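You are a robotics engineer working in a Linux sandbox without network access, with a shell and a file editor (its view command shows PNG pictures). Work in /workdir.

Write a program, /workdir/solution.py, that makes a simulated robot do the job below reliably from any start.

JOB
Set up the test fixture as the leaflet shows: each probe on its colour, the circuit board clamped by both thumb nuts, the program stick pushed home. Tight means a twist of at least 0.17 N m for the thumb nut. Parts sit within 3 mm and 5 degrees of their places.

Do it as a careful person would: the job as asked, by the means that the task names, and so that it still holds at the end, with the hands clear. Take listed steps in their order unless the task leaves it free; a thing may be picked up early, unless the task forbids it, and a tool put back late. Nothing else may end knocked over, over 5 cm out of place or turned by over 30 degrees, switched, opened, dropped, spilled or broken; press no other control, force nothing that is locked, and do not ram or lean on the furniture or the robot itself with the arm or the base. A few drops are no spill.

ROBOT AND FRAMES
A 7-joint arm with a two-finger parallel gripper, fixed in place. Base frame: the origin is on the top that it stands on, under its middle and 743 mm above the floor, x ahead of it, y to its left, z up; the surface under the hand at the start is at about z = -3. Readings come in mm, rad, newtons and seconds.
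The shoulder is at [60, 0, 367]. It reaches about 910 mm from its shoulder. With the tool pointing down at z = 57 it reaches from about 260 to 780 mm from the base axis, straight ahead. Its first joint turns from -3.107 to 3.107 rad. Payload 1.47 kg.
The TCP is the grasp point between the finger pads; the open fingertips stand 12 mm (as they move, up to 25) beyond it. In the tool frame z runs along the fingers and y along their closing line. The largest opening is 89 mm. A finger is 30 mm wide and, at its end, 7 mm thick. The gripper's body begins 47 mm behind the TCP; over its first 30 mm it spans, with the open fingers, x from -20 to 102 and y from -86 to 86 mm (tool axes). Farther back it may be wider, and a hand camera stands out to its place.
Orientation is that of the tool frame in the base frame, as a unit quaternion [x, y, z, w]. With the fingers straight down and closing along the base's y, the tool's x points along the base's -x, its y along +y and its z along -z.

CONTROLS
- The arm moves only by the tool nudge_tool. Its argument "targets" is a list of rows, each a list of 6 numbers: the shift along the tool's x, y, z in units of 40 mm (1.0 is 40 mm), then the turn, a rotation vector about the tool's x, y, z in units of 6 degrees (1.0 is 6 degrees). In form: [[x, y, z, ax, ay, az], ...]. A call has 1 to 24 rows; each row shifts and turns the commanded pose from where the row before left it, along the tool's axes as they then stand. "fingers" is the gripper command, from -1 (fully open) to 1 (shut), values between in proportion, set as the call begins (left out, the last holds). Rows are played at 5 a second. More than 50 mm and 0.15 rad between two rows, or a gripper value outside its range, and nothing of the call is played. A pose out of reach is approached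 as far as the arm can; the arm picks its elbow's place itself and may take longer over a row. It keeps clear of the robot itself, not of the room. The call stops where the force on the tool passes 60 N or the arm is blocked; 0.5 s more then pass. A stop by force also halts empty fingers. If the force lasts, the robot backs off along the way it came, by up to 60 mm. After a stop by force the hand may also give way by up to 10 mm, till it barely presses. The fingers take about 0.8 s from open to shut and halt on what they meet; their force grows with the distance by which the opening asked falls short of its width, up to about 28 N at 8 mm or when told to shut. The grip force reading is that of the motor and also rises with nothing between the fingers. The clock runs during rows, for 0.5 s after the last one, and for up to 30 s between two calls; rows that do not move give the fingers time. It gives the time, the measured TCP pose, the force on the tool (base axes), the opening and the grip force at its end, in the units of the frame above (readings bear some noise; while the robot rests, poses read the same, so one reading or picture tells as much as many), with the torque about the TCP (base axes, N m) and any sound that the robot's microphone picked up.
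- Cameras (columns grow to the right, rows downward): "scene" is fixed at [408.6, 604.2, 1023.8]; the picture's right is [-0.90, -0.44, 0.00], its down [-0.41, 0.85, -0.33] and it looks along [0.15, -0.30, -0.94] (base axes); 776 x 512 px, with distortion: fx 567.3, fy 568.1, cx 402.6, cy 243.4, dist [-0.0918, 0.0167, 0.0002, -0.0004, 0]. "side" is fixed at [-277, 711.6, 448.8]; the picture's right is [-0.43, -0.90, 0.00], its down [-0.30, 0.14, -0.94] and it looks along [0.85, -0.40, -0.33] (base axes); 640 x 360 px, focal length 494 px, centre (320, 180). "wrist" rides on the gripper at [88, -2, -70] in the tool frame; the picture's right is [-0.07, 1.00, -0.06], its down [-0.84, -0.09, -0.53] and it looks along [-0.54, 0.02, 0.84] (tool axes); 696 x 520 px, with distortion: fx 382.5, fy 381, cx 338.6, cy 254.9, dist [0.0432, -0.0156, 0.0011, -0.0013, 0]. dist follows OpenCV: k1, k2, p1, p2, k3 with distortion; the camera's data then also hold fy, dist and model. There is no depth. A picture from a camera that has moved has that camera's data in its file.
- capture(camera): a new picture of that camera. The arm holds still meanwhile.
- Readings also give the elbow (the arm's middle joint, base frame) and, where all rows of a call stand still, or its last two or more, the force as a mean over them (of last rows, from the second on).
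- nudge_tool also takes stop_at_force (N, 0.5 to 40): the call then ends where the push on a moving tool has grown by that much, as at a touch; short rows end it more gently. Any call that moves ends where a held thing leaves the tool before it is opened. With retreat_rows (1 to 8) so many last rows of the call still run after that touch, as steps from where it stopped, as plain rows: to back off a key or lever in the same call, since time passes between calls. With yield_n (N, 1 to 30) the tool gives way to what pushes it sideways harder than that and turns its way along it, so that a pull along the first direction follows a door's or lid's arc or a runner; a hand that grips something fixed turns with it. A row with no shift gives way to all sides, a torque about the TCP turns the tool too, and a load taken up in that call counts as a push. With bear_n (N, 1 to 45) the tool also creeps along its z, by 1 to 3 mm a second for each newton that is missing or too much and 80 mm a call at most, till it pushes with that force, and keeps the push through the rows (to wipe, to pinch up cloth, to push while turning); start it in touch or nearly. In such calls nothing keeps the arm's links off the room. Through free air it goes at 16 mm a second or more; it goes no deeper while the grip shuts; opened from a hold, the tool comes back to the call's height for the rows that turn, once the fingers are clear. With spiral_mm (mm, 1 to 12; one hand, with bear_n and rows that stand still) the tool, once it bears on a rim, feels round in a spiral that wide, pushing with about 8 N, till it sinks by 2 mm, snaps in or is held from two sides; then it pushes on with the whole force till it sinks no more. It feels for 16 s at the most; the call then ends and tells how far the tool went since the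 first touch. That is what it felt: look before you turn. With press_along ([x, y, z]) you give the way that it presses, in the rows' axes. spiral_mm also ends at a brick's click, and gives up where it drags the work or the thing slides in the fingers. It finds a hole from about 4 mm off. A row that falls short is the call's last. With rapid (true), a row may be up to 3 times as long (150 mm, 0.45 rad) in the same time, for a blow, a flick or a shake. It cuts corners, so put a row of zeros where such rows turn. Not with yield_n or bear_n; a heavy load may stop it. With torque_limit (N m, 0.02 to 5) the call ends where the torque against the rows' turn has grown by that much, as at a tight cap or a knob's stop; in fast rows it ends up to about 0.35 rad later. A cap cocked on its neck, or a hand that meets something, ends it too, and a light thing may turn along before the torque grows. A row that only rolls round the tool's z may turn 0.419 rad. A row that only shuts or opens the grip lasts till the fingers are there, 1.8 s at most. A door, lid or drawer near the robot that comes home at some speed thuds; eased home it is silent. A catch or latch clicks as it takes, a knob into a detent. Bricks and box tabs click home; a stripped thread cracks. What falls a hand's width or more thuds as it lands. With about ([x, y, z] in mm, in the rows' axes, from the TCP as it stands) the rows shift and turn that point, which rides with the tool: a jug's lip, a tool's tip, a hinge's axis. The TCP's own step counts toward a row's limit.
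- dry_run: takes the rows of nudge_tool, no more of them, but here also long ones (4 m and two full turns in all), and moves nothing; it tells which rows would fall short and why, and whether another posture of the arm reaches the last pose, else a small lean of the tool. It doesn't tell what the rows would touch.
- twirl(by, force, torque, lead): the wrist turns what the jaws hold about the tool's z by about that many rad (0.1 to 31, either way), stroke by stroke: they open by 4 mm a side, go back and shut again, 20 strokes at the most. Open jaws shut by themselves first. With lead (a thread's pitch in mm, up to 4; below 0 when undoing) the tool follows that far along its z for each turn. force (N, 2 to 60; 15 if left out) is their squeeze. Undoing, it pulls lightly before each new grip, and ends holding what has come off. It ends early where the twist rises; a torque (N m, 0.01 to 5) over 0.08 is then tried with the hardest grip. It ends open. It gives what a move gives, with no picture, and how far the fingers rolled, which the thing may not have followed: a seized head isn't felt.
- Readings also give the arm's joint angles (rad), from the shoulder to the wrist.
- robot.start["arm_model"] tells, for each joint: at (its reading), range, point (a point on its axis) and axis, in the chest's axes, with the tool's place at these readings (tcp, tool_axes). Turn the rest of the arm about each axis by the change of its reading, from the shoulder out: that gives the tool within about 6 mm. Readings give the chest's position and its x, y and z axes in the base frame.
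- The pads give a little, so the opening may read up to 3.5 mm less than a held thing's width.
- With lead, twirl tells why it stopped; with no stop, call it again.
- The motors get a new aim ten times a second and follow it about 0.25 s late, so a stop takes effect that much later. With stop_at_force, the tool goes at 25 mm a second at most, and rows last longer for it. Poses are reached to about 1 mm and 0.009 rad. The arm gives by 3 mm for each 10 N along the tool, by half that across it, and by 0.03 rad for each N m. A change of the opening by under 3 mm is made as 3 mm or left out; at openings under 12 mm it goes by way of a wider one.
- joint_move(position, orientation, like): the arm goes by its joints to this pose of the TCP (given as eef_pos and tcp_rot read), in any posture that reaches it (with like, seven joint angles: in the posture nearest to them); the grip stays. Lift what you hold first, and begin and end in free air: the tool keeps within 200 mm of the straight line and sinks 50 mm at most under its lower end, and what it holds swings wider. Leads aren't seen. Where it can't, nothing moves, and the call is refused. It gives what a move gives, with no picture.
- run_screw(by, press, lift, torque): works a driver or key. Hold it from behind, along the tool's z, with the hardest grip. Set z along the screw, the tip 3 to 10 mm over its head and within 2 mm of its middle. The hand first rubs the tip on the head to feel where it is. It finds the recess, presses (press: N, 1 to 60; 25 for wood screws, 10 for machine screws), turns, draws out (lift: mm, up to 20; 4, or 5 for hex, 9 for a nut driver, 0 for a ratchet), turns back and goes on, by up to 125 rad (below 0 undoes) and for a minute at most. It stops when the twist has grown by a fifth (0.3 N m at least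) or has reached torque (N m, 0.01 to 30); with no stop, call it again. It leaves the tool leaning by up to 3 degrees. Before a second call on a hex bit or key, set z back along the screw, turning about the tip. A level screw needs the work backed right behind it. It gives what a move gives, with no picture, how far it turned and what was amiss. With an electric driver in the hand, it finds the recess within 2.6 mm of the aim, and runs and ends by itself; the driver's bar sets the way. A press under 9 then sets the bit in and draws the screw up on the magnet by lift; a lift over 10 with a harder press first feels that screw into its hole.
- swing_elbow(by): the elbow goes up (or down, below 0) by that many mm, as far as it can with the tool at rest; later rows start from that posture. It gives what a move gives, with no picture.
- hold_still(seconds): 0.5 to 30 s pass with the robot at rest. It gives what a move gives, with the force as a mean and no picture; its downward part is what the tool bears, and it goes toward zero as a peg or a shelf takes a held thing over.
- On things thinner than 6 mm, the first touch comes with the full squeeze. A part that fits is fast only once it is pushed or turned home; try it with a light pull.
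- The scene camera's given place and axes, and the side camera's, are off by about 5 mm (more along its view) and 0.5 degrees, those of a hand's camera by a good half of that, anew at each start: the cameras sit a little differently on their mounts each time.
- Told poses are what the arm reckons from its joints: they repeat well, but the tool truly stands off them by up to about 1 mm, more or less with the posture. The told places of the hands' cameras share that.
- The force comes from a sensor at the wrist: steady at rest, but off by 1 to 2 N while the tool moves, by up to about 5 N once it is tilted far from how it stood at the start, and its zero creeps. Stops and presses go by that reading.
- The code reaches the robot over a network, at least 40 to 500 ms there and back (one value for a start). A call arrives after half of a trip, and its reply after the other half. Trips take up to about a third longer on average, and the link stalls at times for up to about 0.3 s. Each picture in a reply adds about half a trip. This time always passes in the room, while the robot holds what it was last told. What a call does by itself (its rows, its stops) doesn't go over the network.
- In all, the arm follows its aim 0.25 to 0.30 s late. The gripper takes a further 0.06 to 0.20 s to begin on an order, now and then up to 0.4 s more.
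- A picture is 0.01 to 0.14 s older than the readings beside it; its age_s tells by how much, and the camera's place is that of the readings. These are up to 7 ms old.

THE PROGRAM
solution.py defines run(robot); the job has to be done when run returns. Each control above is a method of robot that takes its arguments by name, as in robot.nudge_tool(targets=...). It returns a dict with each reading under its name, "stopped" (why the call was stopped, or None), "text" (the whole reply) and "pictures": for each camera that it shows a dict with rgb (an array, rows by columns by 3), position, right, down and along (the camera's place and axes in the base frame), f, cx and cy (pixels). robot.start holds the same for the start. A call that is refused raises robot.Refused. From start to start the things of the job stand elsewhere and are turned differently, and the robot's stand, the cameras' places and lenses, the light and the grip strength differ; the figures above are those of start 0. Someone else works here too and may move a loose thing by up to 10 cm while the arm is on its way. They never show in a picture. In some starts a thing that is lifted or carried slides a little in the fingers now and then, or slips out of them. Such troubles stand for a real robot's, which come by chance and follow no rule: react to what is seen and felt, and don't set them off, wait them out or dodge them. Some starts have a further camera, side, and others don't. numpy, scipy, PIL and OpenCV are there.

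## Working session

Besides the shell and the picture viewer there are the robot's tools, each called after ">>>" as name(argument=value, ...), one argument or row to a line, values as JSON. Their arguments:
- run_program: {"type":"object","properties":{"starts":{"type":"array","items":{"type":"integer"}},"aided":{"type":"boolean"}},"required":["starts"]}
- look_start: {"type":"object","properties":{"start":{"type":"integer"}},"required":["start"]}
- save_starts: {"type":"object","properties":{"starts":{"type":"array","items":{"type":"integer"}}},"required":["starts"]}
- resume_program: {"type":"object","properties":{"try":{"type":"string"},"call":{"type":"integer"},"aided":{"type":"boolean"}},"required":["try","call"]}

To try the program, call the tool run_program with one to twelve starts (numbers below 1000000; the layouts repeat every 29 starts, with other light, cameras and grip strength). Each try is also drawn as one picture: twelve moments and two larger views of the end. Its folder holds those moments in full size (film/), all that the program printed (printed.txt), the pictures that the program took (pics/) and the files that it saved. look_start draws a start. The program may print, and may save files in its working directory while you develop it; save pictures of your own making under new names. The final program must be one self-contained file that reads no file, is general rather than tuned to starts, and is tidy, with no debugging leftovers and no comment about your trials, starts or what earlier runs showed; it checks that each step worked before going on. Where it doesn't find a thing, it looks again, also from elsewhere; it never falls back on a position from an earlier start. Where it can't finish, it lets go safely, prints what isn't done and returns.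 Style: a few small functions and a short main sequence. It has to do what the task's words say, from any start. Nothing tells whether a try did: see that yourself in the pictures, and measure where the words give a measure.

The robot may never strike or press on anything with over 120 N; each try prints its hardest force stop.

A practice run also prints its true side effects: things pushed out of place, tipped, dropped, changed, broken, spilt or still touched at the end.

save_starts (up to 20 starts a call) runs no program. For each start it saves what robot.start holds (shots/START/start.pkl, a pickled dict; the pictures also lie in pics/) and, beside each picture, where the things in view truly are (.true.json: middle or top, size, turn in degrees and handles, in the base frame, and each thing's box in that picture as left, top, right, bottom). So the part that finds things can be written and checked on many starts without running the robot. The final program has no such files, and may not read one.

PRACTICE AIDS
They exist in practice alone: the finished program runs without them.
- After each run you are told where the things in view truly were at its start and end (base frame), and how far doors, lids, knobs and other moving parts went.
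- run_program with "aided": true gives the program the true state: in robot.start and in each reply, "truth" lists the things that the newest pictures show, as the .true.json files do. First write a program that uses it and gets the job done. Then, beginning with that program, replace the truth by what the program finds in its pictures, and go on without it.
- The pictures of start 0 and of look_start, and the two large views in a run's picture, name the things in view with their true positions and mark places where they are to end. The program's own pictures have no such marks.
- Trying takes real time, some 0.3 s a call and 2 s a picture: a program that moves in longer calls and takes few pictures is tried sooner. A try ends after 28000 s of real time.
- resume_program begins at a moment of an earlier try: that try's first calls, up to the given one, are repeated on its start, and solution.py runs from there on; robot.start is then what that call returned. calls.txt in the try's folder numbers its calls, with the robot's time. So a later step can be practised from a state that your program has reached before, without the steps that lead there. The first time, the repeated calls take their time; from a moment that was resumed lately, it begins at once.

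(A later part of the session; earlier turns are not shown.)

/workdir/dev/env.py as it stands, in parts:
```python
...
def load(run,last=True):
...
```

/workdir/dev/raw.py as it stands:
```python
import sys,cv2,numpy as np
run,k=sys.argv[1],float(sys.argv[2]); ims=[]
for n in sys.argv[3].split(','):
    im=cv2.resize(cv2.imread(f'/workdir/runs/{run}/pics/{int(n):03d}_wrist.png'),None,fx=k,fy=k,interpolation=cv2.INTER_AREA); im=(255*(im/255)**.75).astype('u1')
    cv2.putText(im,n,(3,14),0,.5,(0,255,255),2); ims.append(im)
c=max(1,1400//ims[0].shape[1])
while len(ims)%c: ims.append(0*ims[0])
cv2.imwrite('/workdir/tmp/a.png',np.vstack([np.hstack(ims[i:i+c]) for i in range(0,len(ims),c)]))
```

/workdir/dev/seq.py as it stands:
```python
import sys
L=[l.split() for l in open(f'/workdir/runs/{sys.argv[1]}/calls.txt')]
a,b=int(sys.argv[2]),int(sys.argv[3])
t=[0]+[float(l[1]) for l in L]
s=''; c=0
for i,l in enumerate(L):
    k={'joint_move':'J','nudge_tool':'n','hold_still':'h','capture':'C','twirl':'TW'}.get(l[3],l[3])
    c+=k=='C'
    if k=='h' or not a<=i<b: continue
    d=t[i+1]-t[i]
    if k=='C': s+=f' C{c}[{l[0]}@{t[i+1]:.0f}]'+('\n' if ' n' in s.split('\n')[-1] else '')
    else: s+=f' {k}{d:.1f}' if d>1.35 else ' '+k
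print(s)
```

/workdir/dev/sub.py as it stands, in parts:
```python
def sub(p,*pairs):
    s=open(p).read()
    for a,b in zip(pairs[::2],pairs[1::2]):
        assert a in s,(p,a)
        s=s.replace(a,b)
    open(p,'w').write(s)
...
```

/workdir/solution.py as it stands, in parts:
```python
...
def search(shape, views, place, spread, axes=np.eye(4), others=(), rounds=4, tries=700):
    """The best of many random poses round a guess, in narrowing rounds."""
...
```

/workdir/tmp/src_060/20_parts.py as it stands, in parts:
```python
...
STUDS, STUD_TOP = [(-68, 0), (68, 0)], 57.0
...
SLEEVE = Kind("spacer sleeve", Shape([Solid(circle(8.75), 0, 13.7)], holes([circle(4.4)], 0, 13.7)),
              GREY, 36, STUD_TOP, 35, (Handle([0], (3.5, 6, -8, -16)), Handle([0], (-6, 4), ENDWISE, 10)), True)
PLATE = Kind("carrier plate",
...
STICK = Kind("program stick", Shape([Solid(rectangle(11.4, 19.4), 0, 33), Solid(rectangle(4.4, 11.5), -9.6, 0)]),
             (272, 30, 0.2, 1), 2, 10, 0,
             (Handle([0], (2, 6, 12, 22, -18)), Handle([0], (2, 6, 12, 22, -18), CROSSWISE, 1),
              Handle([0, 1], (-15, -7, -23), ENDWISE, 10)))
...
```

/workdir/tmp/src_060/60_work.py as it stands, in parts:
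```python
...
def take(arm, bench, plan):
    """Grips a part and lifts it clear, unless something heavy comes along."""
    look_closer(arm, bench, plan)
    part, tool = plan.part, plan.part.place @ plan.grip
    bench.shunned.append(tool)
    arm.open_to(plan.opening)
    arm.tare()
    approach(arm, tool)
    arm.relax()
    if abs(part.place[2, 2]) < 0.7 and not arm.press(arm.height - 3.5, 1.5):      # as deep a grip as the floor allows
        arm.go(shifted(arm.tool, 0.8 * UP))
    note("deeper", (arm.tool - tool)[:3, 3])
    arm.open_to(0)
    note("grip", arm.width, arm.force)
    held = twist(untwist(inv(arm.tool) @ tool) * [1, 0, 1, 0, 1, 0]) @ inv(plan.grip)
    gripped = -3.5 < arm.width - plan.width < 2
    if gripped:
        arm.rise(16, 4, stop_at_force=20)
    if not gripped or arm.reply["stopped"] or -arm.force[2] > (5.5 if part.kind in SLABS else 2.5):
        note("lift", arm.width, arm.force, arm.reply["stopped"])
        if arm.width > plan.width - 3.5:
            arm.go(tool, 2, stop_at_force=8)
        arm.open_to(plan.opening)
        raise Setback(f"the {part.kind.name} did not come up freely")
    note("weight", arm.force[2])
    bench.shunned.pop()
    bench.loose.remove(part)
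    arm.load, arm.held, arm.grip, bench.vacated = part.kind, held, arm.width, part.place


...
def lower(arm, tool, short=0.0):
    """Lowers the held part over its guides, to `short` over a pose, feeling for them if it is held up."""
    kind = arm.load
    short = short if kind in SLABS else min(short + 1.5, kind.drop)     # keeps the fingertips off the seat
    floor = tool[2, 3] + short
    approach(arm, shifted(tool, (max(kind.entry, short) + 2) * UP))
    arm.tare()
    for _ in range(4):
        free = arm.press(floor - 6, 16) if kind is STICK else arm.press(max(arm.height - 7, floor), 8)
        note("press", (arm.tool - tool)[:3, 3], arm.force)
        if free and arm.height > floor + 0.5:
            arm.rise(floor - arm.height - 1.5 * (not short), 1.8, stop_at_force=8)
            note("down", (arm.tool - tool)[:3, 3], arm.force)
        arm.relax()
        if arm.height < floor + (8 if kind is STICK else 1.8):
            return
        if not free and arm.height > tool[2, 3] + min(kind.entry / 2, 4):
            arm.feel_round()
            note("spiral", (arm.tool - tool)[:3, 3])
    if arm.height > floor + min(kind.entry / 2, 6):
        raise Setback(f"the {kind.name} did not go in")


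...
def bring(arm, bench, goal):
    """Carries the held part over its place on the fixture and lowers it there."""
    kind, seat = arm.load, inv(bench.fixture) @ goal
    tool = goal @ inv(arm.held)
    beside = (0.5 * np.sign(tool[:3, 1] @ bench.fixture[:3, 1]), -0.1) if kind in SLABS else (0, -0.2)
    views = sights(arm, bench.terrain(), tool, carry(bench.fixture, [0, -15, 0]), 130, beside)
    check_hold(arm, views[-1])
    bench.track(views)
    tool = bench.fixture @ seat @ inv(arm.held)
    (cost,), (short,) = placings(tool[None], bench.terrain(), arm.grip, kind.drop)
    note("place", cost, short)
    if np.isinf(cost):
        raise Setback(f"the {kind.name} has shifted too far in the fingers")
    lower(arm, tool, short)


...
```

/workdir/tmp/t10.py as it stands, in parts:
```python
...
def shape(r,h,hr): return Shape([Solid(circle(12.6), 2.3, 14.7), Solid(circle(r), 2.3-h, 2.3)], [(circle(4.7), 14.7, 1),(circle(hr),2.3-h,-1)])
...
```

View /workdir/runs/060_start1078/film.png

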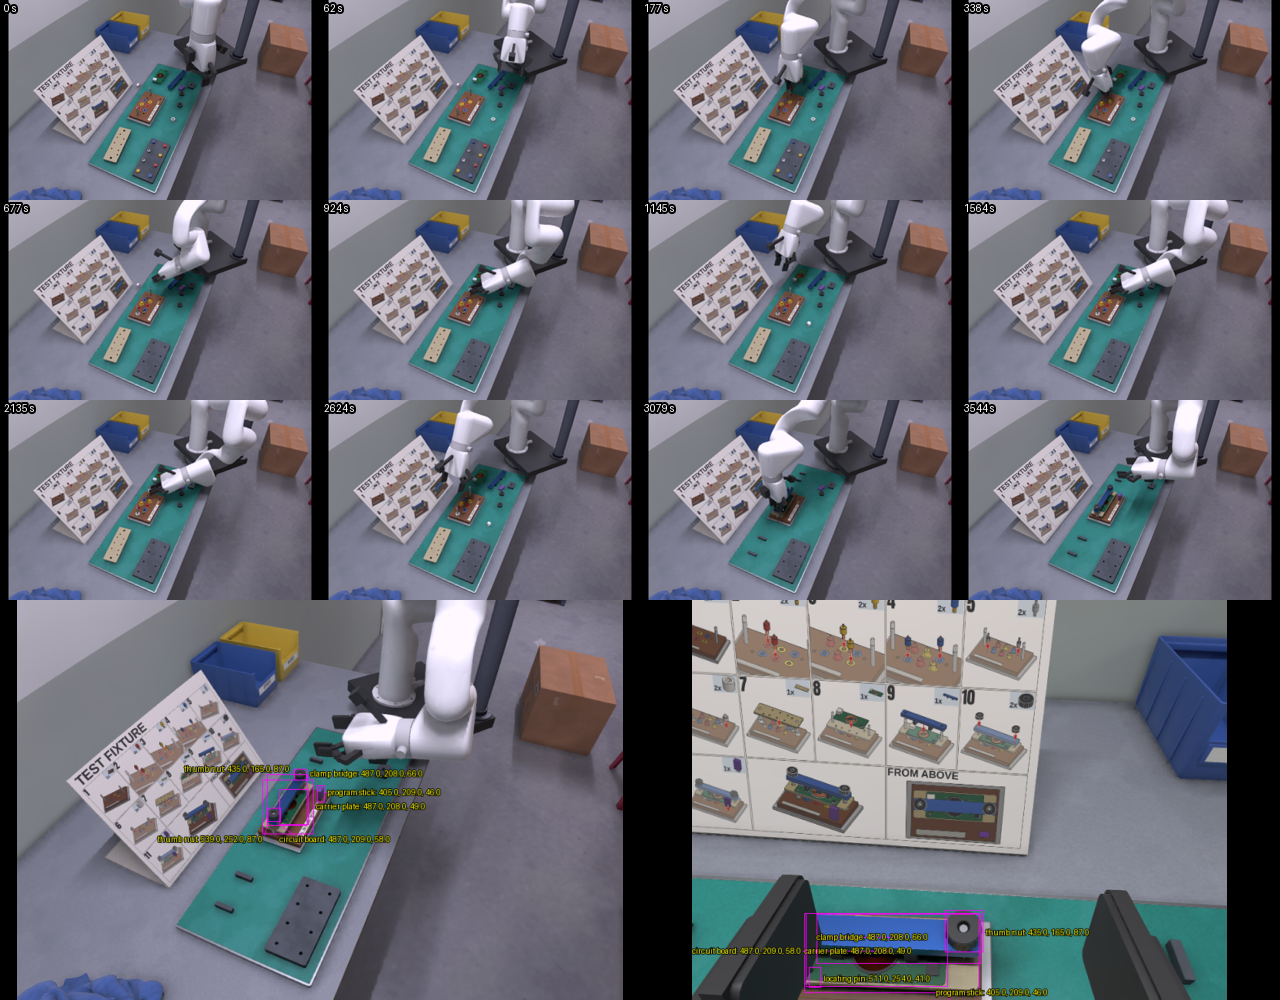

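```bash
cd /workdir; grep -n "shunned" src/*.py | cut -c1-150; python - <<'EOF'
import sys; sys.path.insert(0,'dev')
from sub import sub
sub('src/20_parts.py','GREY, 36, STUD_TOP, 35,','GREY, 36, STUD_TOP, 42,')
sub('src/60_work.py','''        if arm.height < floor + (8 if kind is STICK else 1.8):
            return
        if not free and arm.height > tool[2, 3] + min(kind.entry / 2, 4):
''','''        gap = arm.height - tool[2, 3]
        if gap < short + (8 if kind is STICK else 1.8) or not free and gap < kind.drop:
            return
        if not free and gap > min(kind.entry / 2, 4):
''','''    lower(arm, tool, short)
''','''    bench.shunned.append(tool)
    lower(arm, tool, short)
    bench.shunned.pop()
''')
EOF
sh dev/mk.sh
```

```text
src/45_plan.py:24:    def __init__(self, frame, bodies, shunned):
src/45_plan.py:25:        self.chart, self.shunned = Chart(frame, (-700, -500), (700, 500)), shunned
src/45_plan.py:45:        for tool in self.shunned:
src/45_plan.py:105:        terrain.shunned.append(target)
src/55_find.py:212:        self.doubts, self.shunned = [], []      # where parts were sought in vain, and tool poses that failed
src/55_find.py:224:        return Terrain(self.chart.frame, self.bodies(*without) + around, self.shunned)
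src/60_work.py:75:    bench.shunned.append(tool)
src/60_work.py:96:    bench.shunned.pop()
src/65_steps.py:92:        bench.shunned.append(plan.part.place @ plan.grip)       # so that no part is moved round in circles
unused []
unused methods []
```

>>> run_program(
  starts=[1078,1074,1081,1083,5],
  aided=true,
)

```text
start 1078: the program ran to its end; ended at 1706 s after 956 calls; force stops 0; side effects: none; picture: runs/063_start1078/film.png
truly, at the start (base frame, mm): red probe middle [505.0, 448.0, 27.0], turned 108.0 degrees; yellow probe middle [541.0, 477.0, 27.0], turned 84.0 degrees; blue probe middle [612.0, 536.0, 27.0], turned 150.0 degrees; blue probe middle [537.0, 409.0, 27.0], turned 165.0 degrees; red probe middle [576.0, 506.0, 27.0], turned -112.0 degrees; yellow probe middle [644.0, 497.0, 27.0], turned -39.0 degrees; locating pin middle [608.0, 468.0, 31.0], turned -47.0 degrees; locating pin middle [573.0, 439.0, 31.0], turned -86.0 degrees; spacer sleeve middle [404.0, 336.0, 16.0], turned 127.0 degrees; spacer sleeve middle [450.0, 40.0, 5.0], turned 33.0 degrees; carrier plate middle [671.0, 347.0, 24.0], turned -134.0 degrees; circuit board middle [319.0, 43.0, 27.0], turned -141.0 degrees; clamp bridge middle [256.0, 119.0, 22.0], turned 29.0 degrees; thumb nut middle [331.0, 275.0, 17.0], turned 149.0 degrees; thumb nut middle [284.0, 212.0, 17.0], turned -154.0 degrees; program stick middle [258.0, 173.0, 15.0], turned 112.0 degrees
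truly, at the end (base frame, mm): red probe middle [518.0, 214.0, 37.0], turned 91.0 degrees; yellow probe middle [496.0, 196.0, 36.0], turned 117.0 degrees; blue probe middle [499.0, 237.0, 36.0], turned 127.0 degrees; blue probe middle [475.0, 179.0, 37.0], turned -179.0 degrees; red probe middle [477.0, 219.0, 37.0], turned -122.0 degrees; yellow probe middle [455.0, 201.0, 36.0], turned -176.0 degrees; locating pin middle [457.0, 171.0, 41.0], turned 155.0 degrees; locating pin middle [512.0, 253.0, 41.0], turned -19.0 degrees; spacer sleeve middle [539.0, 251.0, 40.0], turned 105.0 degrees; spacer sleeve middle [435.0, 164.0, 40.0], turned -131.0 degrees; carrier plate middle [487.0, 207.0, 49.0], turned -140.0 degrees; circuit board middle [487.0, 207.0, 58.0], turned -140.0 degrees; clamp bridge middle [487.0, 208.0, 66.0], turned 40.0 degrees; thumb nut middle [539.0, 251.0, 87.0], turned -163.0 degrees; thumb nut middle [434.0, 164.0, 87.0], turned -160.0 degrees; program stick middle [405.0, 209.0, 46.0], turned 40.0 degrees
Setback: there is no clear way for the arm
Setback: there is no clear way for the arm
Setback: there is no clear way for the arm
The fixture is set up.
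real 2534 cpu 238 MB 503

start 1074: the program ran to its end; ended at 1486 s after 887 calls; force stops 0; side effects: none; picture: runs/063_start1074/film.png
truly, at the start (base frame, mm): red probe middle [655.0, 255.0, 19.0], turned -27.0 degrees; yellow probe middle [697.0, 177.0, 21.0], turned -87.0 degrees; blue probe middle [651.0, 180.0, 21.0], turned 70.0 degrees; blue probe middle [793.0, 219.0, 21.0], turned -18.0 degrees; red probe middle [701.0, 227.0, 21.0], turned -140.0 degrees; yellow probe middle [743.0, 173.0, 21.0], turned -36.0 degrees; locating pin middle [747.0, 223.0, 25.0], turned 74.0 degrees; locating pin middle [789.0, 169.0, 25.0], turned 26.0 degrees; spacer sleeve middle [472.0, -4.0, 10.0], turned -160.0 degrees; spacer sleeve middle [346.0, 27.0, 10.0], turned -81.0 degrees; carrier plate middle [712.0, 38.0, 18.0], turned 152.0 degrees; circuit board middle [249.0, 70.0, 22.0], turned 38.0 degrees; clamp bridge middle [285.0, 169.0, 16.0], turned -10.0 degrees; thumb nut middle [471.0, 225.0, 11.0], turned -48.0 degrees; thumb nut middle [375.0, 285.0, 11.0], turned -94.0 degrees; program stick middle [290.0, 300.0, 9.0], turned 22.0 degrees
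truly, at the end (base frame, mm): locating pin middle [525.0, 87.0, 35.0], turned 11.0 degrees; spacer sleeve middle [409.0, 77.0, 34.0], turned -145.0 degrees; carrier plate middle [475.0, 72.0, 44.0], turned 175.0 degrees; circuit board middle [476.0, 72.0, 52.0], turned 176.0 degrees; clamp bridge middle [476.0, 71.0, 61.0], turned -5.0 degrees; thumb nut middle [408.0, 77.0, 81.0], turned -32.0 degrees; thumb nut middle [543.0, 66.0, 81.0], turned -14.0 degrees; program stick middle [418.0, 130.0, 40.0], turned -5.0 degrees; fixture base middle [477.0, 85.0, 44.0], turned 175.0 degrees; test fixture pallet middle [481.0, 134.0, 4.0], turned 175.0 degrees; test fixture leaflet middle [550.0, -187.0, 124.0], turned 163.0 degrees
The fixture is set up.
real 2581 cpu 115 MB 463

start 1081: the program ran to its end; ended at 1490 s after 869 calls; force stops 0; side effects: none; picture: runs/063_start1081/film.png
truly, at the start (base frame, mm): red probe middle [660.0, 143.0, 21.0], turned 82.0 degrees; yellow probe middle [754.0, 188.0, 21.0], turned 82.0 degrees; blue probe middle [800.0, 186.0, 21.0], turned 158.0 degrees; blue probe middle [706.0, 140.0, 21.0], turned -57.0 degrees; red probe middle [798.0, 136.0, 21.0], turned 81.0 degrees; yellow probe middle [711.0, 218.0, 19.0], turned -34.0 degrees; locating pin middle [662.0, 193.0, 25.0], turned 177.0 degrees; locating pin middle [757.0, 111.0, 23.0], turned -115.0 degrees; spacer sleeve middle [352.0, 36.0, 11.0], turned -81.0 degrees; spacer sleeve middle [521.0, 209.0, 11.0], turned 14.0 degrees; carrier plate middle [724.0, 2.0, 18.0], turned -15.0 degrees; circuit board middle [252.0, 1.0, 22.0], turned -40.0 degrees; clamp bridge middle [261.0, 118.0, 17.0], turned 121.0 degrees; thumb nut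 middle [443.0, 208.0, 11.0], turned -76.0 degrees; thumb nut middle [357.0, 225.0, 11.0], turned -105.0 degrees; program stick middle [270.0, 230.0, 10.0], turned 60.0 degrees
truly, at the end (base frame, mm): red probe middle [515.0, 10.0, 31.0], turned 63.0 degrees; yellow probe middle [460.0, 42.0, 31.0], turned 71.0 degrees; blue probe middle [516.0, 40.0, 31.0], turned 165.0 degrees; blue probe middle [459.0, 12.0, 31.0], turned -96.0 degrees; red probe middle [488.0, 41.0, 31.0], turned 81.0 degrees; yellow probe middle [487.0, 11.0, 31.0], turned -17.0 degrees; locating pin middle [536.0, 43.0, 35.0], turned -128.0 degrees; locating pin middle [441.0, 19.0, 35.0], turned -6.0 degrees; spacer sleeve middle [419.0, 29.0, 34.0], turned -121.0 degrees; spacer sleeve middle [556.0, 23.0, 34.0], turned -34.0 degrees; carrier plate middle [487.0, 26.0, 44.0], turned 178.0 degrees; circuit board middle [487.0, 26.0, 53.0], turned 178.0 degrees; clamp bridge middle [488.0, 25.0, 61.0], turned 178.0 degrees; thumb nut middle [555.0, 23.0, 81.0], turned 19.0 degrees; thumb nut middle [419.0, 29.0, 81.0], turned -81.0 degrees; program stick middle [428.0, 81.0, 40.0], turned -2.0 degrees
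The fixture is set up.
real 2367 cpu 144 MB 473

start 1083: the program ran to its end; ended at 1344 s after 854 calls; force stops 0; side effects: none; picture: runs/063_start1083/film.png
truly, at the start (base frame, mm): red probe middle [662.0, 191.0, 24.0], turned -113.0 degrees; yellow probe middle [708.0, 189.0, 24.0], turned -144.0 degrees; blue probe middle [797.0, 133.0, 24.0], turned 45.0 degrees; blue probe middle [754.0, 186.0, 24.0], turned -101.0 degrees; red probe middle [705.0, 139.0, 24.0], turned 175.0 degrees; yellow probe middle [751.0, 136.0, 24.0], turned -156.0 degrees; locating pin middle [800.0, 183.0, 28.0], turned -158.0 degrees; locating pin middle [659.0, 141.0, 28.0], turned 177.0 degrees; spacer sleeve middle [522.0, -79.0, 3.0], turned -178.0 degrees; spacer sleeve middle [468.0, 224.0, 14.0], turned -140.0 degrees; carrier plate middle [721.0, 0.0, 21.0], turned 178.0 degrees; circuit board middle [250.0, 20.0, 25.0], turned 177.0 degrees; clamp bridge middle [299.0, 119.0, 20.0], turned -165.0 degrees; thumb nut middle [465.0, 186.0, 14.0], turned 152.0 degrees; thumb nut middle [371.0, 226.0, 14.0], turned -166.0 degrees; program stick middle [298.0, 184.0, 13.0], turned 133.0 degrees
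truly, at the end (base frame, mm): red probe middle [513.0, 12.0, 34.0], turned -137.0 degrees; yellow probe middle [485.0, 13.0, 34.0], turned -127.0 degrees; blue probe middle [514.0, 42.0, 34.0], turned 61.0 degrees; blue probe middle [457.0, 15.0, 34.0], turned -89.0 degrees; red probe middle [486.0, 44.0, 34.0], turned 168.0 degrees; yellow probe middle [459.0, 45.0, 34.0], turned -162.0 degrees; locating pin middle [439.0, 23.0, 38.0], turned 171.0 degrees; locating pin middle [535.0, 45.0, 38.0], turned -128.0 degrees; spacer sleeve middle [418.0, 32.0, 38.0], turned -46.0 degrees; spacer sleeve middle [553.0, 24.0, 38.0], turned 145.0 degrees; carrier plate middle [485.0, 28.0, 47.0], turned 177.0 degrees; circuit board middle [486.0, 29.0, 56.0], turned 177.0 degrees; clamp bridge middle [486.0, 28.0, 64.0], turned 176.0 degrees; thumb nut middle [418.0, 33.0, 84.0], turned 137.0 degrees; thumb nut middle [554.0, 24.0, 85.0], turned -139.0 degrees; program stick middle [427.0, 85.0, 44.0], turned -3.0 degrees
The fixture is set up.
real 3152 cpu 192 MB 465

start 5: the program ran to its end; ended at 1355 s after 808 calls; force stops 0; side effects: none; picture: runs/063_start5/film.png
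truly, at the start (base frame, mm): red probe middle [505.0, 448.0, 27.0], turned 108.0 degrees; yellow probe middle [541.0, 477.0, 27.0], turned 84.0 degrees; blue probe middle [612.0, 536.0, 27.0], turned 150.0 degrees; blue probe middle [537.0, 409.0, 27.0], turned 165.0 degrees; red probe middle [576.0, 506.0, 27.0], turned -112.0 degrees; yellow probe middle [644.0, 497.0, 27.0], turned -39.0 degrees; locating pin middle [608.0, 468.0, 31.0], turned -47.0 degrees; locating pin middle [573.0, 439.0, 31.0], turned -86.0 degrees; spacer sleeve middle [404.0, 336.0, 16.0], turned 127.0 degrees; spacer sleeve middle [465.0, 29.0, 4.0], turned 51.0 degrees; carrier plate middle [671.0, 347.0, 24.0], turned -134.0 degrees; circuit board middle [319.0, 43.0, 27.0], turned -141.0 degrees; clamp bridge middle [256.0, 119.0, 22.0], turned 29.0 degrees; thumb nut middle [331.0, 275.0, 17.0], turned 149.0 degrees; thumb nut middle [284.0, 212.0, 17.0], turned -154.0 degrees; program stick middle [258.0, 173.0, 15.0], turned 112.0 degrees
truly, at the end (base frame, mm): red probe middle [517.0, 211.0, 37.0], turned 89.0 degrees; yellow probe middle [495.0, 194.0, 37.0], turned 114.0 degrees; blue probe middle [498.0, 235.0, 37.0], turned 132.0 degrees; blue probe middle [473.0, 176.0, 36.0], turned -163.0 degrees; red probe middle [476.0, 217.0, 37.0], turned -134.0 degrees; yellow probe middle [455.0, 200.0, 37.0], turned -176.0 degrees; locating pin middle [455.0, 170.0, 41.0], turned -68.0 degrees; locating pin middle [512.0, 250.0, 41.0], turned -20.0 degrees; spacer sleeve middle [539.0, 247.0, 40.0], turned 93.0 degrees; spacer sleeve middle [432.0, 163.0, 40.0], turned -54.0 degrees; carrier plate middle [485.0, 205.0, 49.0], turned -142.0 degrees; circuit board middle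 [486.0, 205.0, 58.0], turned -142.0 degrees; clamp bridge middle [486.0, 205.0, 66.0], turned 38.0 degrees; thumb nut middle [539.0, 247.0, 87.0], turned -122.0 degrees; thumb nut middle [432.0, 164.0, 87.0], turned -142.0 degrees; program stick middle [404.0, 209.0, 46.0], turned 38.0 degrees
The fixture is set up.
real 2224 cpu 116 MB 459
```

```bash
cd /workdir; cp tmp/final_060.py solution.py; cat > dev/short.py <<'EOF'
import glob,re,sys
for f in sorted(glob.glob(f'/workdir/runs/{sys.argv[1]}*/log.txt')):
    print(f)
    for line in open(f):
        parts=line.strip().split(' | ')
        if re.search('bear|!!|SLIP|STOP|home|False|refused',line) or line.count('| press')>1:
            keep=[p[:60] for p in parts[1:] if p.startswith(('place','press','down','bear','felt','spiral','SLIP','STOP','home','heard','lift','glide','refused','inspect'))]
            print('  ',parts[0][:50],' | '.join(keep)[:620])
EOF
python dev/short.py 063
```

```text
/workdir/runs/063_start1074/log.txt
   [60] == locating pin 8.19 True 494.00 refused joint_move it found no way there; nothing moved (683 | glide True 96.38 (-0.1 1.6 -0.4 0.4 -1.8 -1.3 1.3) | place 4.18 0.00 | press (0.1 0.2 6.9) (-0.4 0.2 -0.3) | down (0 0.1 1.4) (-1.4 -0.4 -0.1) | inspect (-0.1 -0.3 -0.7 0 0 0) 0.52
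   [66] == spacer sleeve 1.64 True 582.80 place 0.78 0.00 | press (-0.1 0.1 51.4) (-0.1 -2.4 0.7) | down (0.1 0.1 46.4) (-0.3 -1.1 1) | press (0.4 0.1 46.4) (-3.6 -0.9 12.4) | bear 0.20 (0.1 0.1 7.6) | felt -46.10 [1.2, -0.3, -46.1] | spiral (1 -0.3 1.3) | press (1 -0.3 1.3) (0 0.5 0.5) | inspect (-1 0 1.2 0 0 0) 0.63
   [72] == spacer sleeve 1.89 True 650.00 place 0.71 0.00 | press (0 0 50.9) (-0.3 0.2 0) | down (0 -0.3 46.8) (-0.2 0.4 0.3) | press (0 -0.2 46.7) (-3.3 -1.8 10.8) | bear -9.30 (1.1 0.7 0.4) | spiral (-0.9 0.1 36.4) | press (-0.6 -0.2 29) (1.4 0.4 0.6) | down (-0.4 0.2 1.9) (0.1 -0.1 0.5) | inspect (-1 -0.2 0.5 0 0 0) 0.63
   [78] == carrier plate 0.83 True 712.60 place 0.74 0.00 | press (0.2 0.1 37.9) (-0.2 -0.2 -0.2) | down (0.5 0 32.2) (-1.4 -0.5 1.9) | press (0.5 0.2 31.8) (-2.7 -1.3 8.4) | bear -12.20 (0.4 -0.2 -0.2) | spiral (-0.7 -0.2 18.1) | press (-0.9 -0.4 10.3) (0 0.1 -0.2) | down (-0.2 -0.4 0.2) (-1.8 -0.8 5.1) | inspect (0.8 0.5 0.3 0 0 0) 0.69
   [115] == program stick 12.03 True 1377.80 place 4.25 0.00 | press (-0.3 -0.1 4.9) (-0.1 -0.4 17.5) | inspect (0.1 0.5 -0.7 0 0 -1.3) 0.58 | heard snap | home (0 0.1 1.3) (-0.4 -0.6 14.1) | inspect (0 -0.1 0 0 0 0.7) 0.62
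/workdir/runs/063_start1078/log.txt
   [73] !! there is no clear way for the arm 
   [73] == spacer sleeve 21.36 False 633.60 
   [77] !! there is no clear way for the arm 
   [77] == spacer sleeve 18.63 True 747.50 place 11.88 8.84 | press (0.1 -0.5 51.7) (-0.1 0.3 -0.1) | down (0.1 -0.2 47.6) (-0.1 0 0.7) | press (0 -0.3 40.2) (-0.1 0.2 0.1) | down (0 -0.3 36.3) (0 -0.1 0.1) | press (0.3 0 34.6) (0.1 -0.1 -0.1)
   [82] !! there is no clear way for the arm 
/workdir/runs/063_start1081/log.txt
   [66] == spacer sleeve 1.45 True 534.80 place 0.76 0.00 | press (-0.1 0.8 51) (0.5 0.1 0.3) | down (0.3 0.5 46) (0 0.1 0.9) | press (0.5 0.6 38.5) (0.1 0.2 -0.1) | down (0.5 0.2 0.9) (0.4 0.1 0.2) | inspect (-0.8 0 -1 0 0 0) 0.60
   [78] == carrier plate 3.23 True 644.30 place 0.02 0.00 | press (-0.2 0.8 37.6) (0.1 -0.5 0.2) | down (0.7 0.6 31) (0 -0.1 0.1) | press (0.2 0.5 23.7) (-0.2 -0.4 0.3) | down (0.3 0.4 0.4) (-0.3 -0.5 5.3) | inspect (-0.3 -0.6 0 0 0 0) 0.71
   [90] == clamp bridge 0.24 True 761.30 place 0.02 0.00 | press (0.6 -1.1 15.1) (0.2 -0.1 0.3) | down (0.4 -0.5 9.1) (-1.2 -0.1 3.8) | press (0.2 -0.6 2.8) (0.1 0 0.4) | down (0.4 -0.3 -0.7) (-0.8 -0.1 1.9) | inspect (-0.4 0.4 -0.6 0 0 -0.1) 0.70
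   [104] == thumb nut 2.81 False 1025.80 
   [118] == program stick 33.37 False 1334.30 
   [121] == program stick 10.99 True 1391.70 refused joint_move it found no way there; nothing moved (484 | glide True 193.20 (1.9 0.7 -0.9 2.5 1.1 0 0.6) | place 0.51 0.00 | heard snap | press (0.3 0.6 1.5) (-0.3 0.5 14.1) | inspect (-1.1 0.3 -0.9 0 0 -0.2) 0.57
/workdir/runs/063_start1083/log.txt
   [72] == spacer sleeve 21.93 False 512.40 
/workdir/runs/063_start5/log.txt
   [66] == spacer sleeve 1.42 True 516.40 place 0.72 0.00 | press (0.1 0 51.9) (0.2 0 0) | down (-0.1 0.3 45.7) (0 0.1 -0.1) | press (0 0.1 38.1) (0.4 0.4 -0.1) | down (0 0.1 3.1) (0.5 0 0) | inspect (-1 0.2 0.9 0 0 0) 0.63
   [72] == spacer sleeve 3.11 True 577.40 place 0.71 0.00 | press (-0.3 -0.4 51.7) (1 0.8 0.2) | down (-0.2 -0.1 46.2) (0.1 0.5 -0.1) | press (-0.2 0 39.1) (0.5 0.1 0.1) | down (-0.2 0 0.8) (0.3 0.4 0.2) | inspect (0.3 0 -0.1 0 0 0) 0.69
   [96] == thumb nut 0.36 True 791.70 place 0.19 0.00 | press (0.8 0.8 4) (-2.3 -0.9 9.1) | bear -3.00 (-3.6 -2.5 7.1) | spiral (0.2 0.6 -0.5) | press (0.2 0.6 -0.5) (1 1.9 0.2) | inspect (0.1 1.3 1 0 0 0) 0.49
```

```bash
cd /workdir; grep -o "fixture ([^)]*)" runs/063_start1081/log.txt | tr '\n' ' '; echo; python - <<'EOF'
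import pickle
st=pickle.load(open('/workdir/runs/063_start1081/states.pkl','rb'))
print([s['F'][:2,3].round().tolist() for s in st][::4])
EOF
python dev/seq.py 060_start1081 470 700; ls runs/060_start1081/pics | grep wrist.png | sed 's/_wrist.png//' | sort -n | awk '{printf "%d:%s ", NR, $1}' | cut -c480-900; grep -A1 "^\[82\]" runs/063_start1078/log.txt | cut -c1-300
```

```text
fixture (0 0 0.3 0) fixture (0 0 -0.4 0.1) fixture (0.1 0 0.1 0) fixture (-0.1 -0.1 0.2 0) fixture (0.2 -0.1 -0.3 0.1) fixture (-0.2 0.2 0 0) fixture (0 -0.2 0.2 0) fixture (0.1 0 -0.1 0) fixture (0 0.1 0.2 0) fixture (0 0.1 0.1 0) fixture (0.1 -0.1 -0.2 0) fixture (-0.1 0 0.3 0) fixture (-0.2 -0.2 -0.2 -0.1) fixture (0.1 0.3 -0.4 0) fixture (0.4 0.5 -0.1 -0.2) fixture (-0.8 0.3 0.1 0.1) fixture (0.4 0.9 0 0.4) fixture (0.1 0 0.1 -0.1) fixture (0.2 0.3 0 -0.1) 
[[488.0, 27.0], [488.0, 27.0], [488.0, 27.0], [488.0, 27.0], [488.0, 27.0]]
 C79[472@649] n1.8 n2.1 n n n n2.0 n1.5 J1.8 J1.7 n1.8 n1.4 n1.6 J2.2 J2.4 C80[488@673]
 J1.9 C81[491@677] J1.5 C82[494@680] J2.7 C83[497@684] J1.8 C84[500@687] J1.6 C85[503@690] J3.0 J2.1 C86[507@697] J2.4 J2.6 C87[511@703] J2.5 J C88[515@708] J2.1 C89[518@712] J1.6 C90[521@715] J2.0 C91[524@719] J2.6 C92[527@723] J1.6 C93[530@726] J2.1 C94[533@729] J2.0 C95[536@733] J18.9 J2.2 C96[540@755] J1.4 C97[543@758] n1.7 n2.0 n n n n1.9 n1.6 J1.5 J2.7 J2.7 C98[555@776]
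 J1.5 C99[558@779] n1.5 n n n n n n n5.1 n n n n1.6 n1.4 J1.5 C100[574@801]
 J1.7 C101[577@804] n2.9 J3.1 J2.3 C102[582@814]
 J2.5 C103[585@818] n1.6 n2.8 n n n n1.9 n1.8 n n J2.3 J2.4 J2.3 C104[599@840]
 J1.8 C105[602@843] n2.9 n n n n n n n1.4 J2.3 C106[613@857]
 J2.4 C107[616@861] n3.5 J3.0 J1.6 C108[621@871]
 J1.9 C109[624@874] n1.5 n2.0 n n n n1.4 n1.9 J2.6 C110[634@888]
 J1.4 C111[637@891] n3.4 n n n n n n n n1.6 n4.9 n n n n1.4 n1.8 J1.4 C112[655@916]
 J1.5 C113[658@919] n2.6 J1.4 C114[662@925]
 J1.6 C115[665@928] n1.7 n2.0 n n1.4 n1.8 n J C116[674@940]
 J2.2 C117[677@943] n2.4 n n n n n1.8 n n n n2.0 n n n n n n n1.6 n n n n1.4 n2.0 n1.5
0 71:463 72:471 73:474 74:485 75:488 76:506 77:509 78:515 79:518 80:534 81:538 82:541 83:544 84:547 85:550 86:554 87:558 88:562 89:565 90:569 91:572 92:575 93:578 94:581 95:584 96:589 97:592 98:604 99:607 100:624 101:627 102:632 103:635 104:650 105:653 106:664 107:667 108:672 109:675 110:686 111:689 112:707 113:710 114:714 115:718 116:727 117:730 118:756 119:760 120:765 121:768 122:775 123:778 124:799 125:810 126:821 
[82] !! there is no clear way for the arm | fixture (-0.2 -0.2 0 0.1) 0.64
[98] == carrier plate 0.98 True 970.80 | seen (0.2 0.1 0.3 0 0 0) 0.81 0.81 | deeper (0.1 0.7 -0.4) | grip 55.70 (-0.1 -0.2 0.2) | weight -0.84 | hold (-0.2 0 0.1) (-0.2 0.2 0) 0.67 (-0.2 0 0.2) (-0.1 0.2 0) 0.67 | fixture (0.2 0 0.4 0.1) 0.71 | place 0.74 0.00 | press (0.7 0.1 37.5) (0 -0.1 0.1) | 
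```

```bash
cd /workdir; cat dev/zoom.py; python dev/seq.py 060_start1081 660 960; ls runs/060_start1081/pics | grep wrist.png | sed 's/_wrist.png//' | sort -n | awk 'NR>115{printf "%d:%s ", NR, $1}'; python dev/zoom.py 060_start1081 488,27,40 130 1 509,569,627,653,710,756,768,799,824,843,900 2>&1 | tail -1
```

```text
# zoom.py RUN x,y,z half scale n,n,...  : crops of raw wrist pictures round a base-frame point
import sys,cv2,json,numpy as np
run=sys.argv[1]; P=np.array([float(v) for v in sys.argv[2].split(',')]); h=int(sys.argv[3]); k=float(sys.argv[4]); ims=[]
for n in sys.argv[5].split(','):
    f=f'/workdir/runs/{run}/pics/{int(n):03d}_wrist'; d=json.load(open(f+'.json')); im=cv2.imread(f+'.png')
    q=np.array([d['right'],d['down'],d['along']])@(P-d['position']); u,v=d['cx']+d['f']*q[0]/q[2],d['cy']+d['fy']*q[1]/q[2]
    x,y=int(np.clip(u-h,0,696-2*h)),int(np.clip(v-h,0,520-2*h))
    im=cv2.resize((255*(im[y:y+2*h,x:x+2*h]/255)**.8).astype('u1'),None,fx=k,fy=k,interpolation=cv2.INTER_CUBIC)
    cv2.putText(im,n,(3,14),0,.5,(0,255,255),2); ims.append(im)
c=min(len(ims),max(1,1400//ims[0].shape[1]))
while len(ims)%c: ims.append(0*ims[0])
cv2.imwrite('/workdir/tmp/a.png',np.vstack([np.hstack(ims[i:i+c]) for i in range(0,len(ims),c)]))
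 C114[662@925] J1.6 C115[665@928] n1.7 n2.0 n n1.4 n1.8 n J C116[674@940]
 J2.2 C117[677@943] n2.4 n n n n n1.8 n n n n2.0 n n n n n n n1.6 n n n n1.4 n2.0 n1.5 J1.4 C118[703@974]
 J1.7 C119[706@978] n3.0 J1.8 J C120[711@985]
 J2.4 C121[714@989] n2.0 n1.8 n n1.8 J2.7 C122[721@1000]
 J1.5 C123[724@1003] n2.4 n n n n n n n n5.2 n n n1.5 n n n1.9 n n1.9 J2.2 C124[744@1031]
 n1.6 n1.6 TW63.8 n1.6 n2.6 J6.0 J2.6 J C125[754@1114]
 n1.6 n n1.5 TW52.4 n1.5 J2.8 n1.6 J1.5 C126[764@1179]
 J1.4 C127[767@1182] n2.0 J1.7 C128[771@1187]
 J1.5 C129[774@1190] n1.7 n1.8 n1.4 n1.7 J2.7 C130[781@1201]
 J C131[784@1203] n2.3 n n n1.8 n n n n5.3 n n1.6 n n1.7 n1.6 n J2.4 C132[801@1230]
 n1.6 n1.6 TW64.1 n1.5 n1.8 J8.1 J2.6 J2.5 J1.5 J C133[813@1317]
 n1.6 n n n n n n n TW52.2 n1.6 n1.9 J3.1 n1.6 J1.4 C134[829@1389]
 J1.6 C135[832@1392] n2.3 J C136[836@1397]
 n1.5 n n1.4 TW16.5 n1.7 J2.8 J1.8 C137[845@1425]
 n1.6 n n n TW15.2 n1.5 J J1.6 C138[855@1451]
 n1.7 n1.6 n n n TW12.0 n1.6 J n31.4 J2.7 J2.6 C139[868@1510]
 J1.5 C140[871@1513] n2.0 n2.0 n n n n1.9 n1.8 n J2.2 J2.4 C141[883@1531]
 n3.3 n n2.4 J1.4 J2.1 J2.0 J1.7 J1.6 J1.7 J C142[895@1551]
 J2.3 C143[898@1555] n1.9 n2.0 n n n n n1.8 J3.5 J1.5 J2.0 J1.9 J2.3 J2.2 J2.1 J1.7 J1.5 J1.7 J J1.4 J C144[920@1590]
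 J2.3 C145[923@1594] n2.2 n n n n1.7 n n n n n n n n n n n n n n n n n n n2.2 n1.6 J C146[951@1625]
 J C147[954@1628] n2.8
116:727 117:730 118:756 119:760 120:765 121:768 122:775 123:778 124:799 125:810 126:821 127:824 128:828 129:831 130:838 131:841 132:858 133:872 134:889 135:892 136:896 137:905 138:916 139:929 140:932 141:945 142:957 143:960 144:982 145:985 146:1014 147:1017 FileNotFoundError: [Errno 2] No such file or directory: '/workdir/runs/060_start1081/pics/843_wrist.json'
```

```bash
cd /workdir; cat > tmp/mark.py <<'EOF'
import sys,cv2,json,numpy as np
run='060_start1081'; ims=[]
for n in (509,569,604,627,653,710,756,824,892,1014):
    f=f'/workdir/runs/{run}/pics/{n:03d}_wrist'; d=json.load(open(f+'.json')); im=cv2.imread(f+'.png')
    R=np.array([d['right'],d['down'],d['along']])
    X,Y=np.meshgrid(np.arange(360,620.),np.arange(140,-60.,-1))
    q=(np.dstack([X,Y,0*X+28])-d['position'])@R.T
    u,v=d['cx']+d['f']*q[...,0]/q[...,2],d['cy']+d['fy']*q[...,1]/q[...,2]
    o=cv2.remap(im,u.astype('f4'),v.astype('f4'),cv2.INTER_LINEAR)
    for x,y in ((420,29),(556,24)): cv2.drawMarker(o,(x-360,140-y),(0,0,255),0,9,1)
    cv2.line(o,(0,140-94),(260,140-94),(0,0,255))
    cv2.putText(o,str(n),(3,14),0,.5,(0,255,255),2); ims.append(o)
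cv2.imwrite('/workdir/tmp/a.png',np.vstack([np.hstack(ims[:5]),np.hstack(ims[5:])]))
EOF
python tmp/mark.py
```

```text
(no output)
```

View /workdir/tmp/a.png

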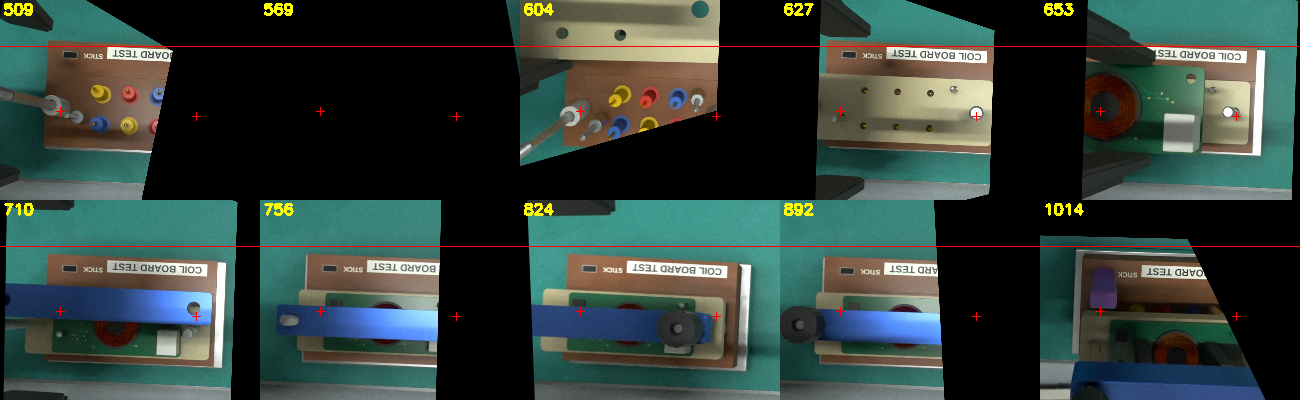

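```bash
cd /workdir; sed -i 's/(509,569,604,627,653,710,756,824,892,1014)/(653,664,667,686,689,707,710,715,718,730)/' tmp/mark.py; python tmp/mark.py; cp tmp/a.png tmp/b.png; python dev/raw.py 060_start1081 0.5 686,689,707,710; python - <<'EOF'
import cv2,numpy as np
a,b=cv2.imread('/workdir/tmp/b.png'),cv2.imread('/workdir/tmp/a.png')
w=max(a.shape[1],b.shape[1]); p=lambda x: np.pad(x,((0,0),(0,w-x.shape[1]),(0,0)))
cv2.imwrite('/workdir/tmp/a.png',np.vstack([p(a),p(b)]))
EOF
```

```text
Traceback (most recent call last):
  File "/workdir/tmp/mark.py", line 4, in <module>
    f=f'/workdir/runs/{run}/pics/{n:03d}_wrist'; d=json.load(open(f+'.json')); im=cv2.imread(f+'.png')
                                                             ~~~~^^^^^^^^^^^
FileNotFoundError: [Errno 2] No such file or directory: '/workdir/runs/060_start1081/pics/715_wrist.json'
```

View /workdir/tmp/a.png

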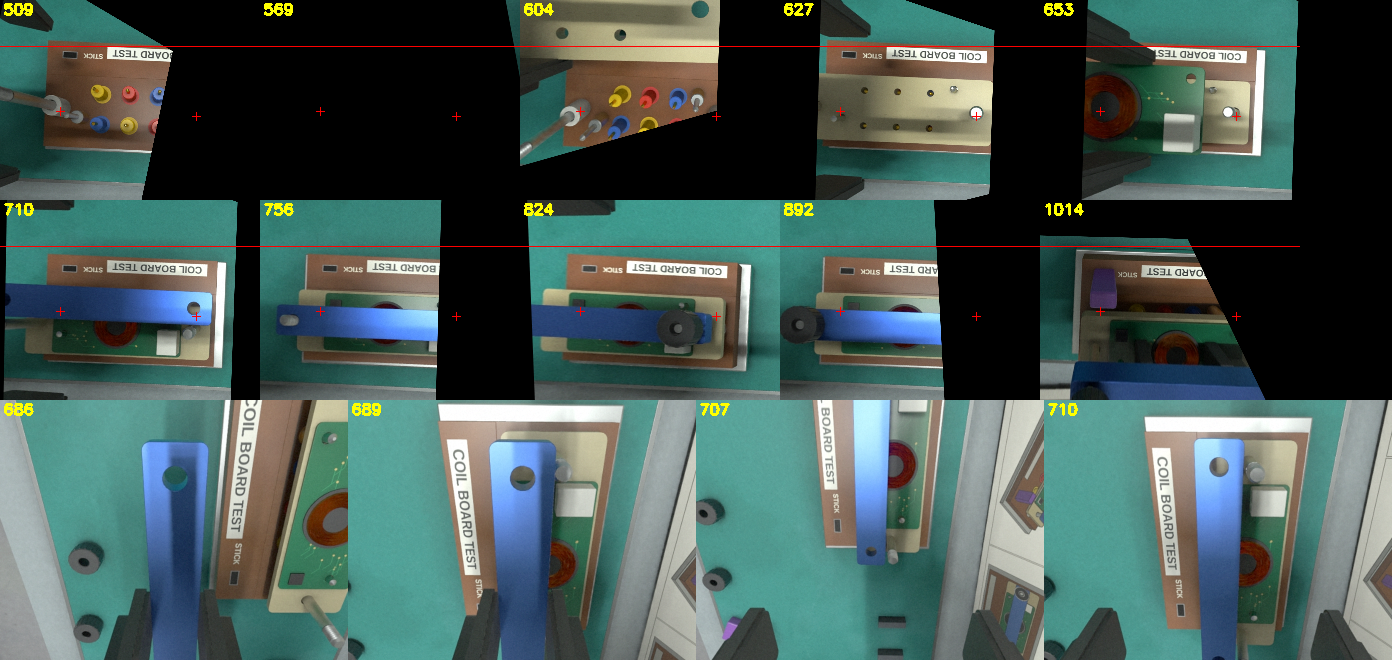

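```bash
cd /workdir; grep -n "def track" -B28 -A32 src/55_find.py | cut -d- -f2-
```

```text
Step = namedtuple("Step", "kind seat")      # the seat is a pose in the fixture's frame
KIT = {PLATE: 1, BOARD: 1, BRIDGE: 1, STICK: 1, NUT: 2, RED: 2, YELLOW: 2, BLUE: 2, SLEEVE: 2, PIN: 2}


class Bench:
    """What stands where: the fixture, the parts on it and off it, and the things round them."""

    def __init__(self, fixture, surveys=0):
        self.fixture, self.chart = fixture, Chart(fixture, (-430, -270), (430, 210))
        self.loose, self.mounted, self.furniture = [], [], []
        self.leaflets = [fixture @ pose([x, 105, TABLE]) for x in (-220, 220)]
        self.surveys, self.vacated = surveys, None      # the latter is where the held part came from
        self.doubts, self.shunned = [], []      # where parts were sought in vain, and tool poses that failed

    def parts(self, *without):
        return ([(kind.shape, self.fixture @ seat) for kind, seat in self.mounted]
                + [(part.kind.shape, part.place) for part in self.loose if part not in without])

    def bodies(self, *without):
        """The shapes and poses of all that may hide a part."""
        return self.furniture + [(FIXTURE, self.fixture)] + self.parts(*without)

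    def terrain(self, *without):
        around = [(STAND, np.eye(4))] + [(LEAFLET, place) for place in self.leaflets]
        return Terrain(self.chart.frame, self.bodies(*without) + around, self.shunned)

226:    def track(self, views):
        """Brings the fixture's pose up to date, since it is not fastened down."""
        place, score = self.fixture, 0
        for shift, tries in ((1.5, 700), (5, 2000), (14, 6000), (1.5, 700)):
            if score < 0.55:
                others = [(kind.shape, place @ seat) for kind, seat in self.mounted]
                found, _ = search(FIXTURE, views, place, [shift, shift, 0, 0, 0, shift / 3],
                                  others=others, rounds=6, tries=tries)
                found, agreed = fit(FIXTURE, views, found, [2, 2, 0.5, 0, 0, 1], others=others)
                if agreed > score + 0.03:
                    place, score = found, agreed
        note("fixture", untwist(inv(self.fixture) @ place)[[0, 1, 2, 5]], score)
        if score < (0.25 if norm(place - self.fixture) < 1 else 0.35):
            raise Lost("the fixture is not where it was")
        self.fixture = place

    def update(self, views, step=None):
        """Finds everything that is not yet mounted anew, also on the guides of the step in hand."""
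        survey = Survey(self.chart, views, self.doubts)
        mat = survey.mat()
        before = self.furniture + [(part.kind.shape, part.place) for part in self.loose]
        self.loose, self.furniture = [], [(MAT_SLAB, mat), (RESTS, mat)]
        if len(self.leaflets) > 1 and (leaflet := survey.leaflet()) is not None:
            self.leaflets = [leaflet]
        for kind in (PEG_RACK, HOLDER):
            floors, hints = self.chart.heights(self.bodies()), [place for shape, place in before if shape is kind.shape]
            self.furniture += [(kind.shape, place) for place in survey.find(kind, 1, floors, self.bodies(), hints)]
        behind = self.chart.heights([(LEAFLET, place) for place in self.leaflets]) > TABLE
        floors = np.where(ndimage.maximum_filter(behind, 7), np.inf, self.chart.heights(self.bodies()))
        for kind, count in KIT.items():
            count -= sum(kind is other for other, _ in self.mounted)
            hints = [shifted(self.fixture @ step.seat, gap * UP) for gap in np.arange(0, max(kind.entry, 10))
                     if step and step.kind is kind] + [place for shape, place in before if shape is kind.shape]
```

```bash
cd /workdir; sed -i 's/(653,664,667,686,689,707,710,715,718,730)/(650,653,664,667,672,675,686,689,707,730)/' tmp/mark.py; python tmp/mark.py; for n in 686 689 727 730; do cut -c1-60 runs/060_start1081/pics/${n}_wrist.json; done
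```

```text
{"position": [551.1, 125.2, 184.7], "right": [-0.0377, -0.99
{"position": [578.2, 25.1, 178.5], "right": [-0.0324, -0.999
{"position": [551.3, 112.6, 184.4], "right": [-0.0254, -0.99
{"position": [578.8, 11.5, 178.0], "right": [-0.0249, -0.999
```

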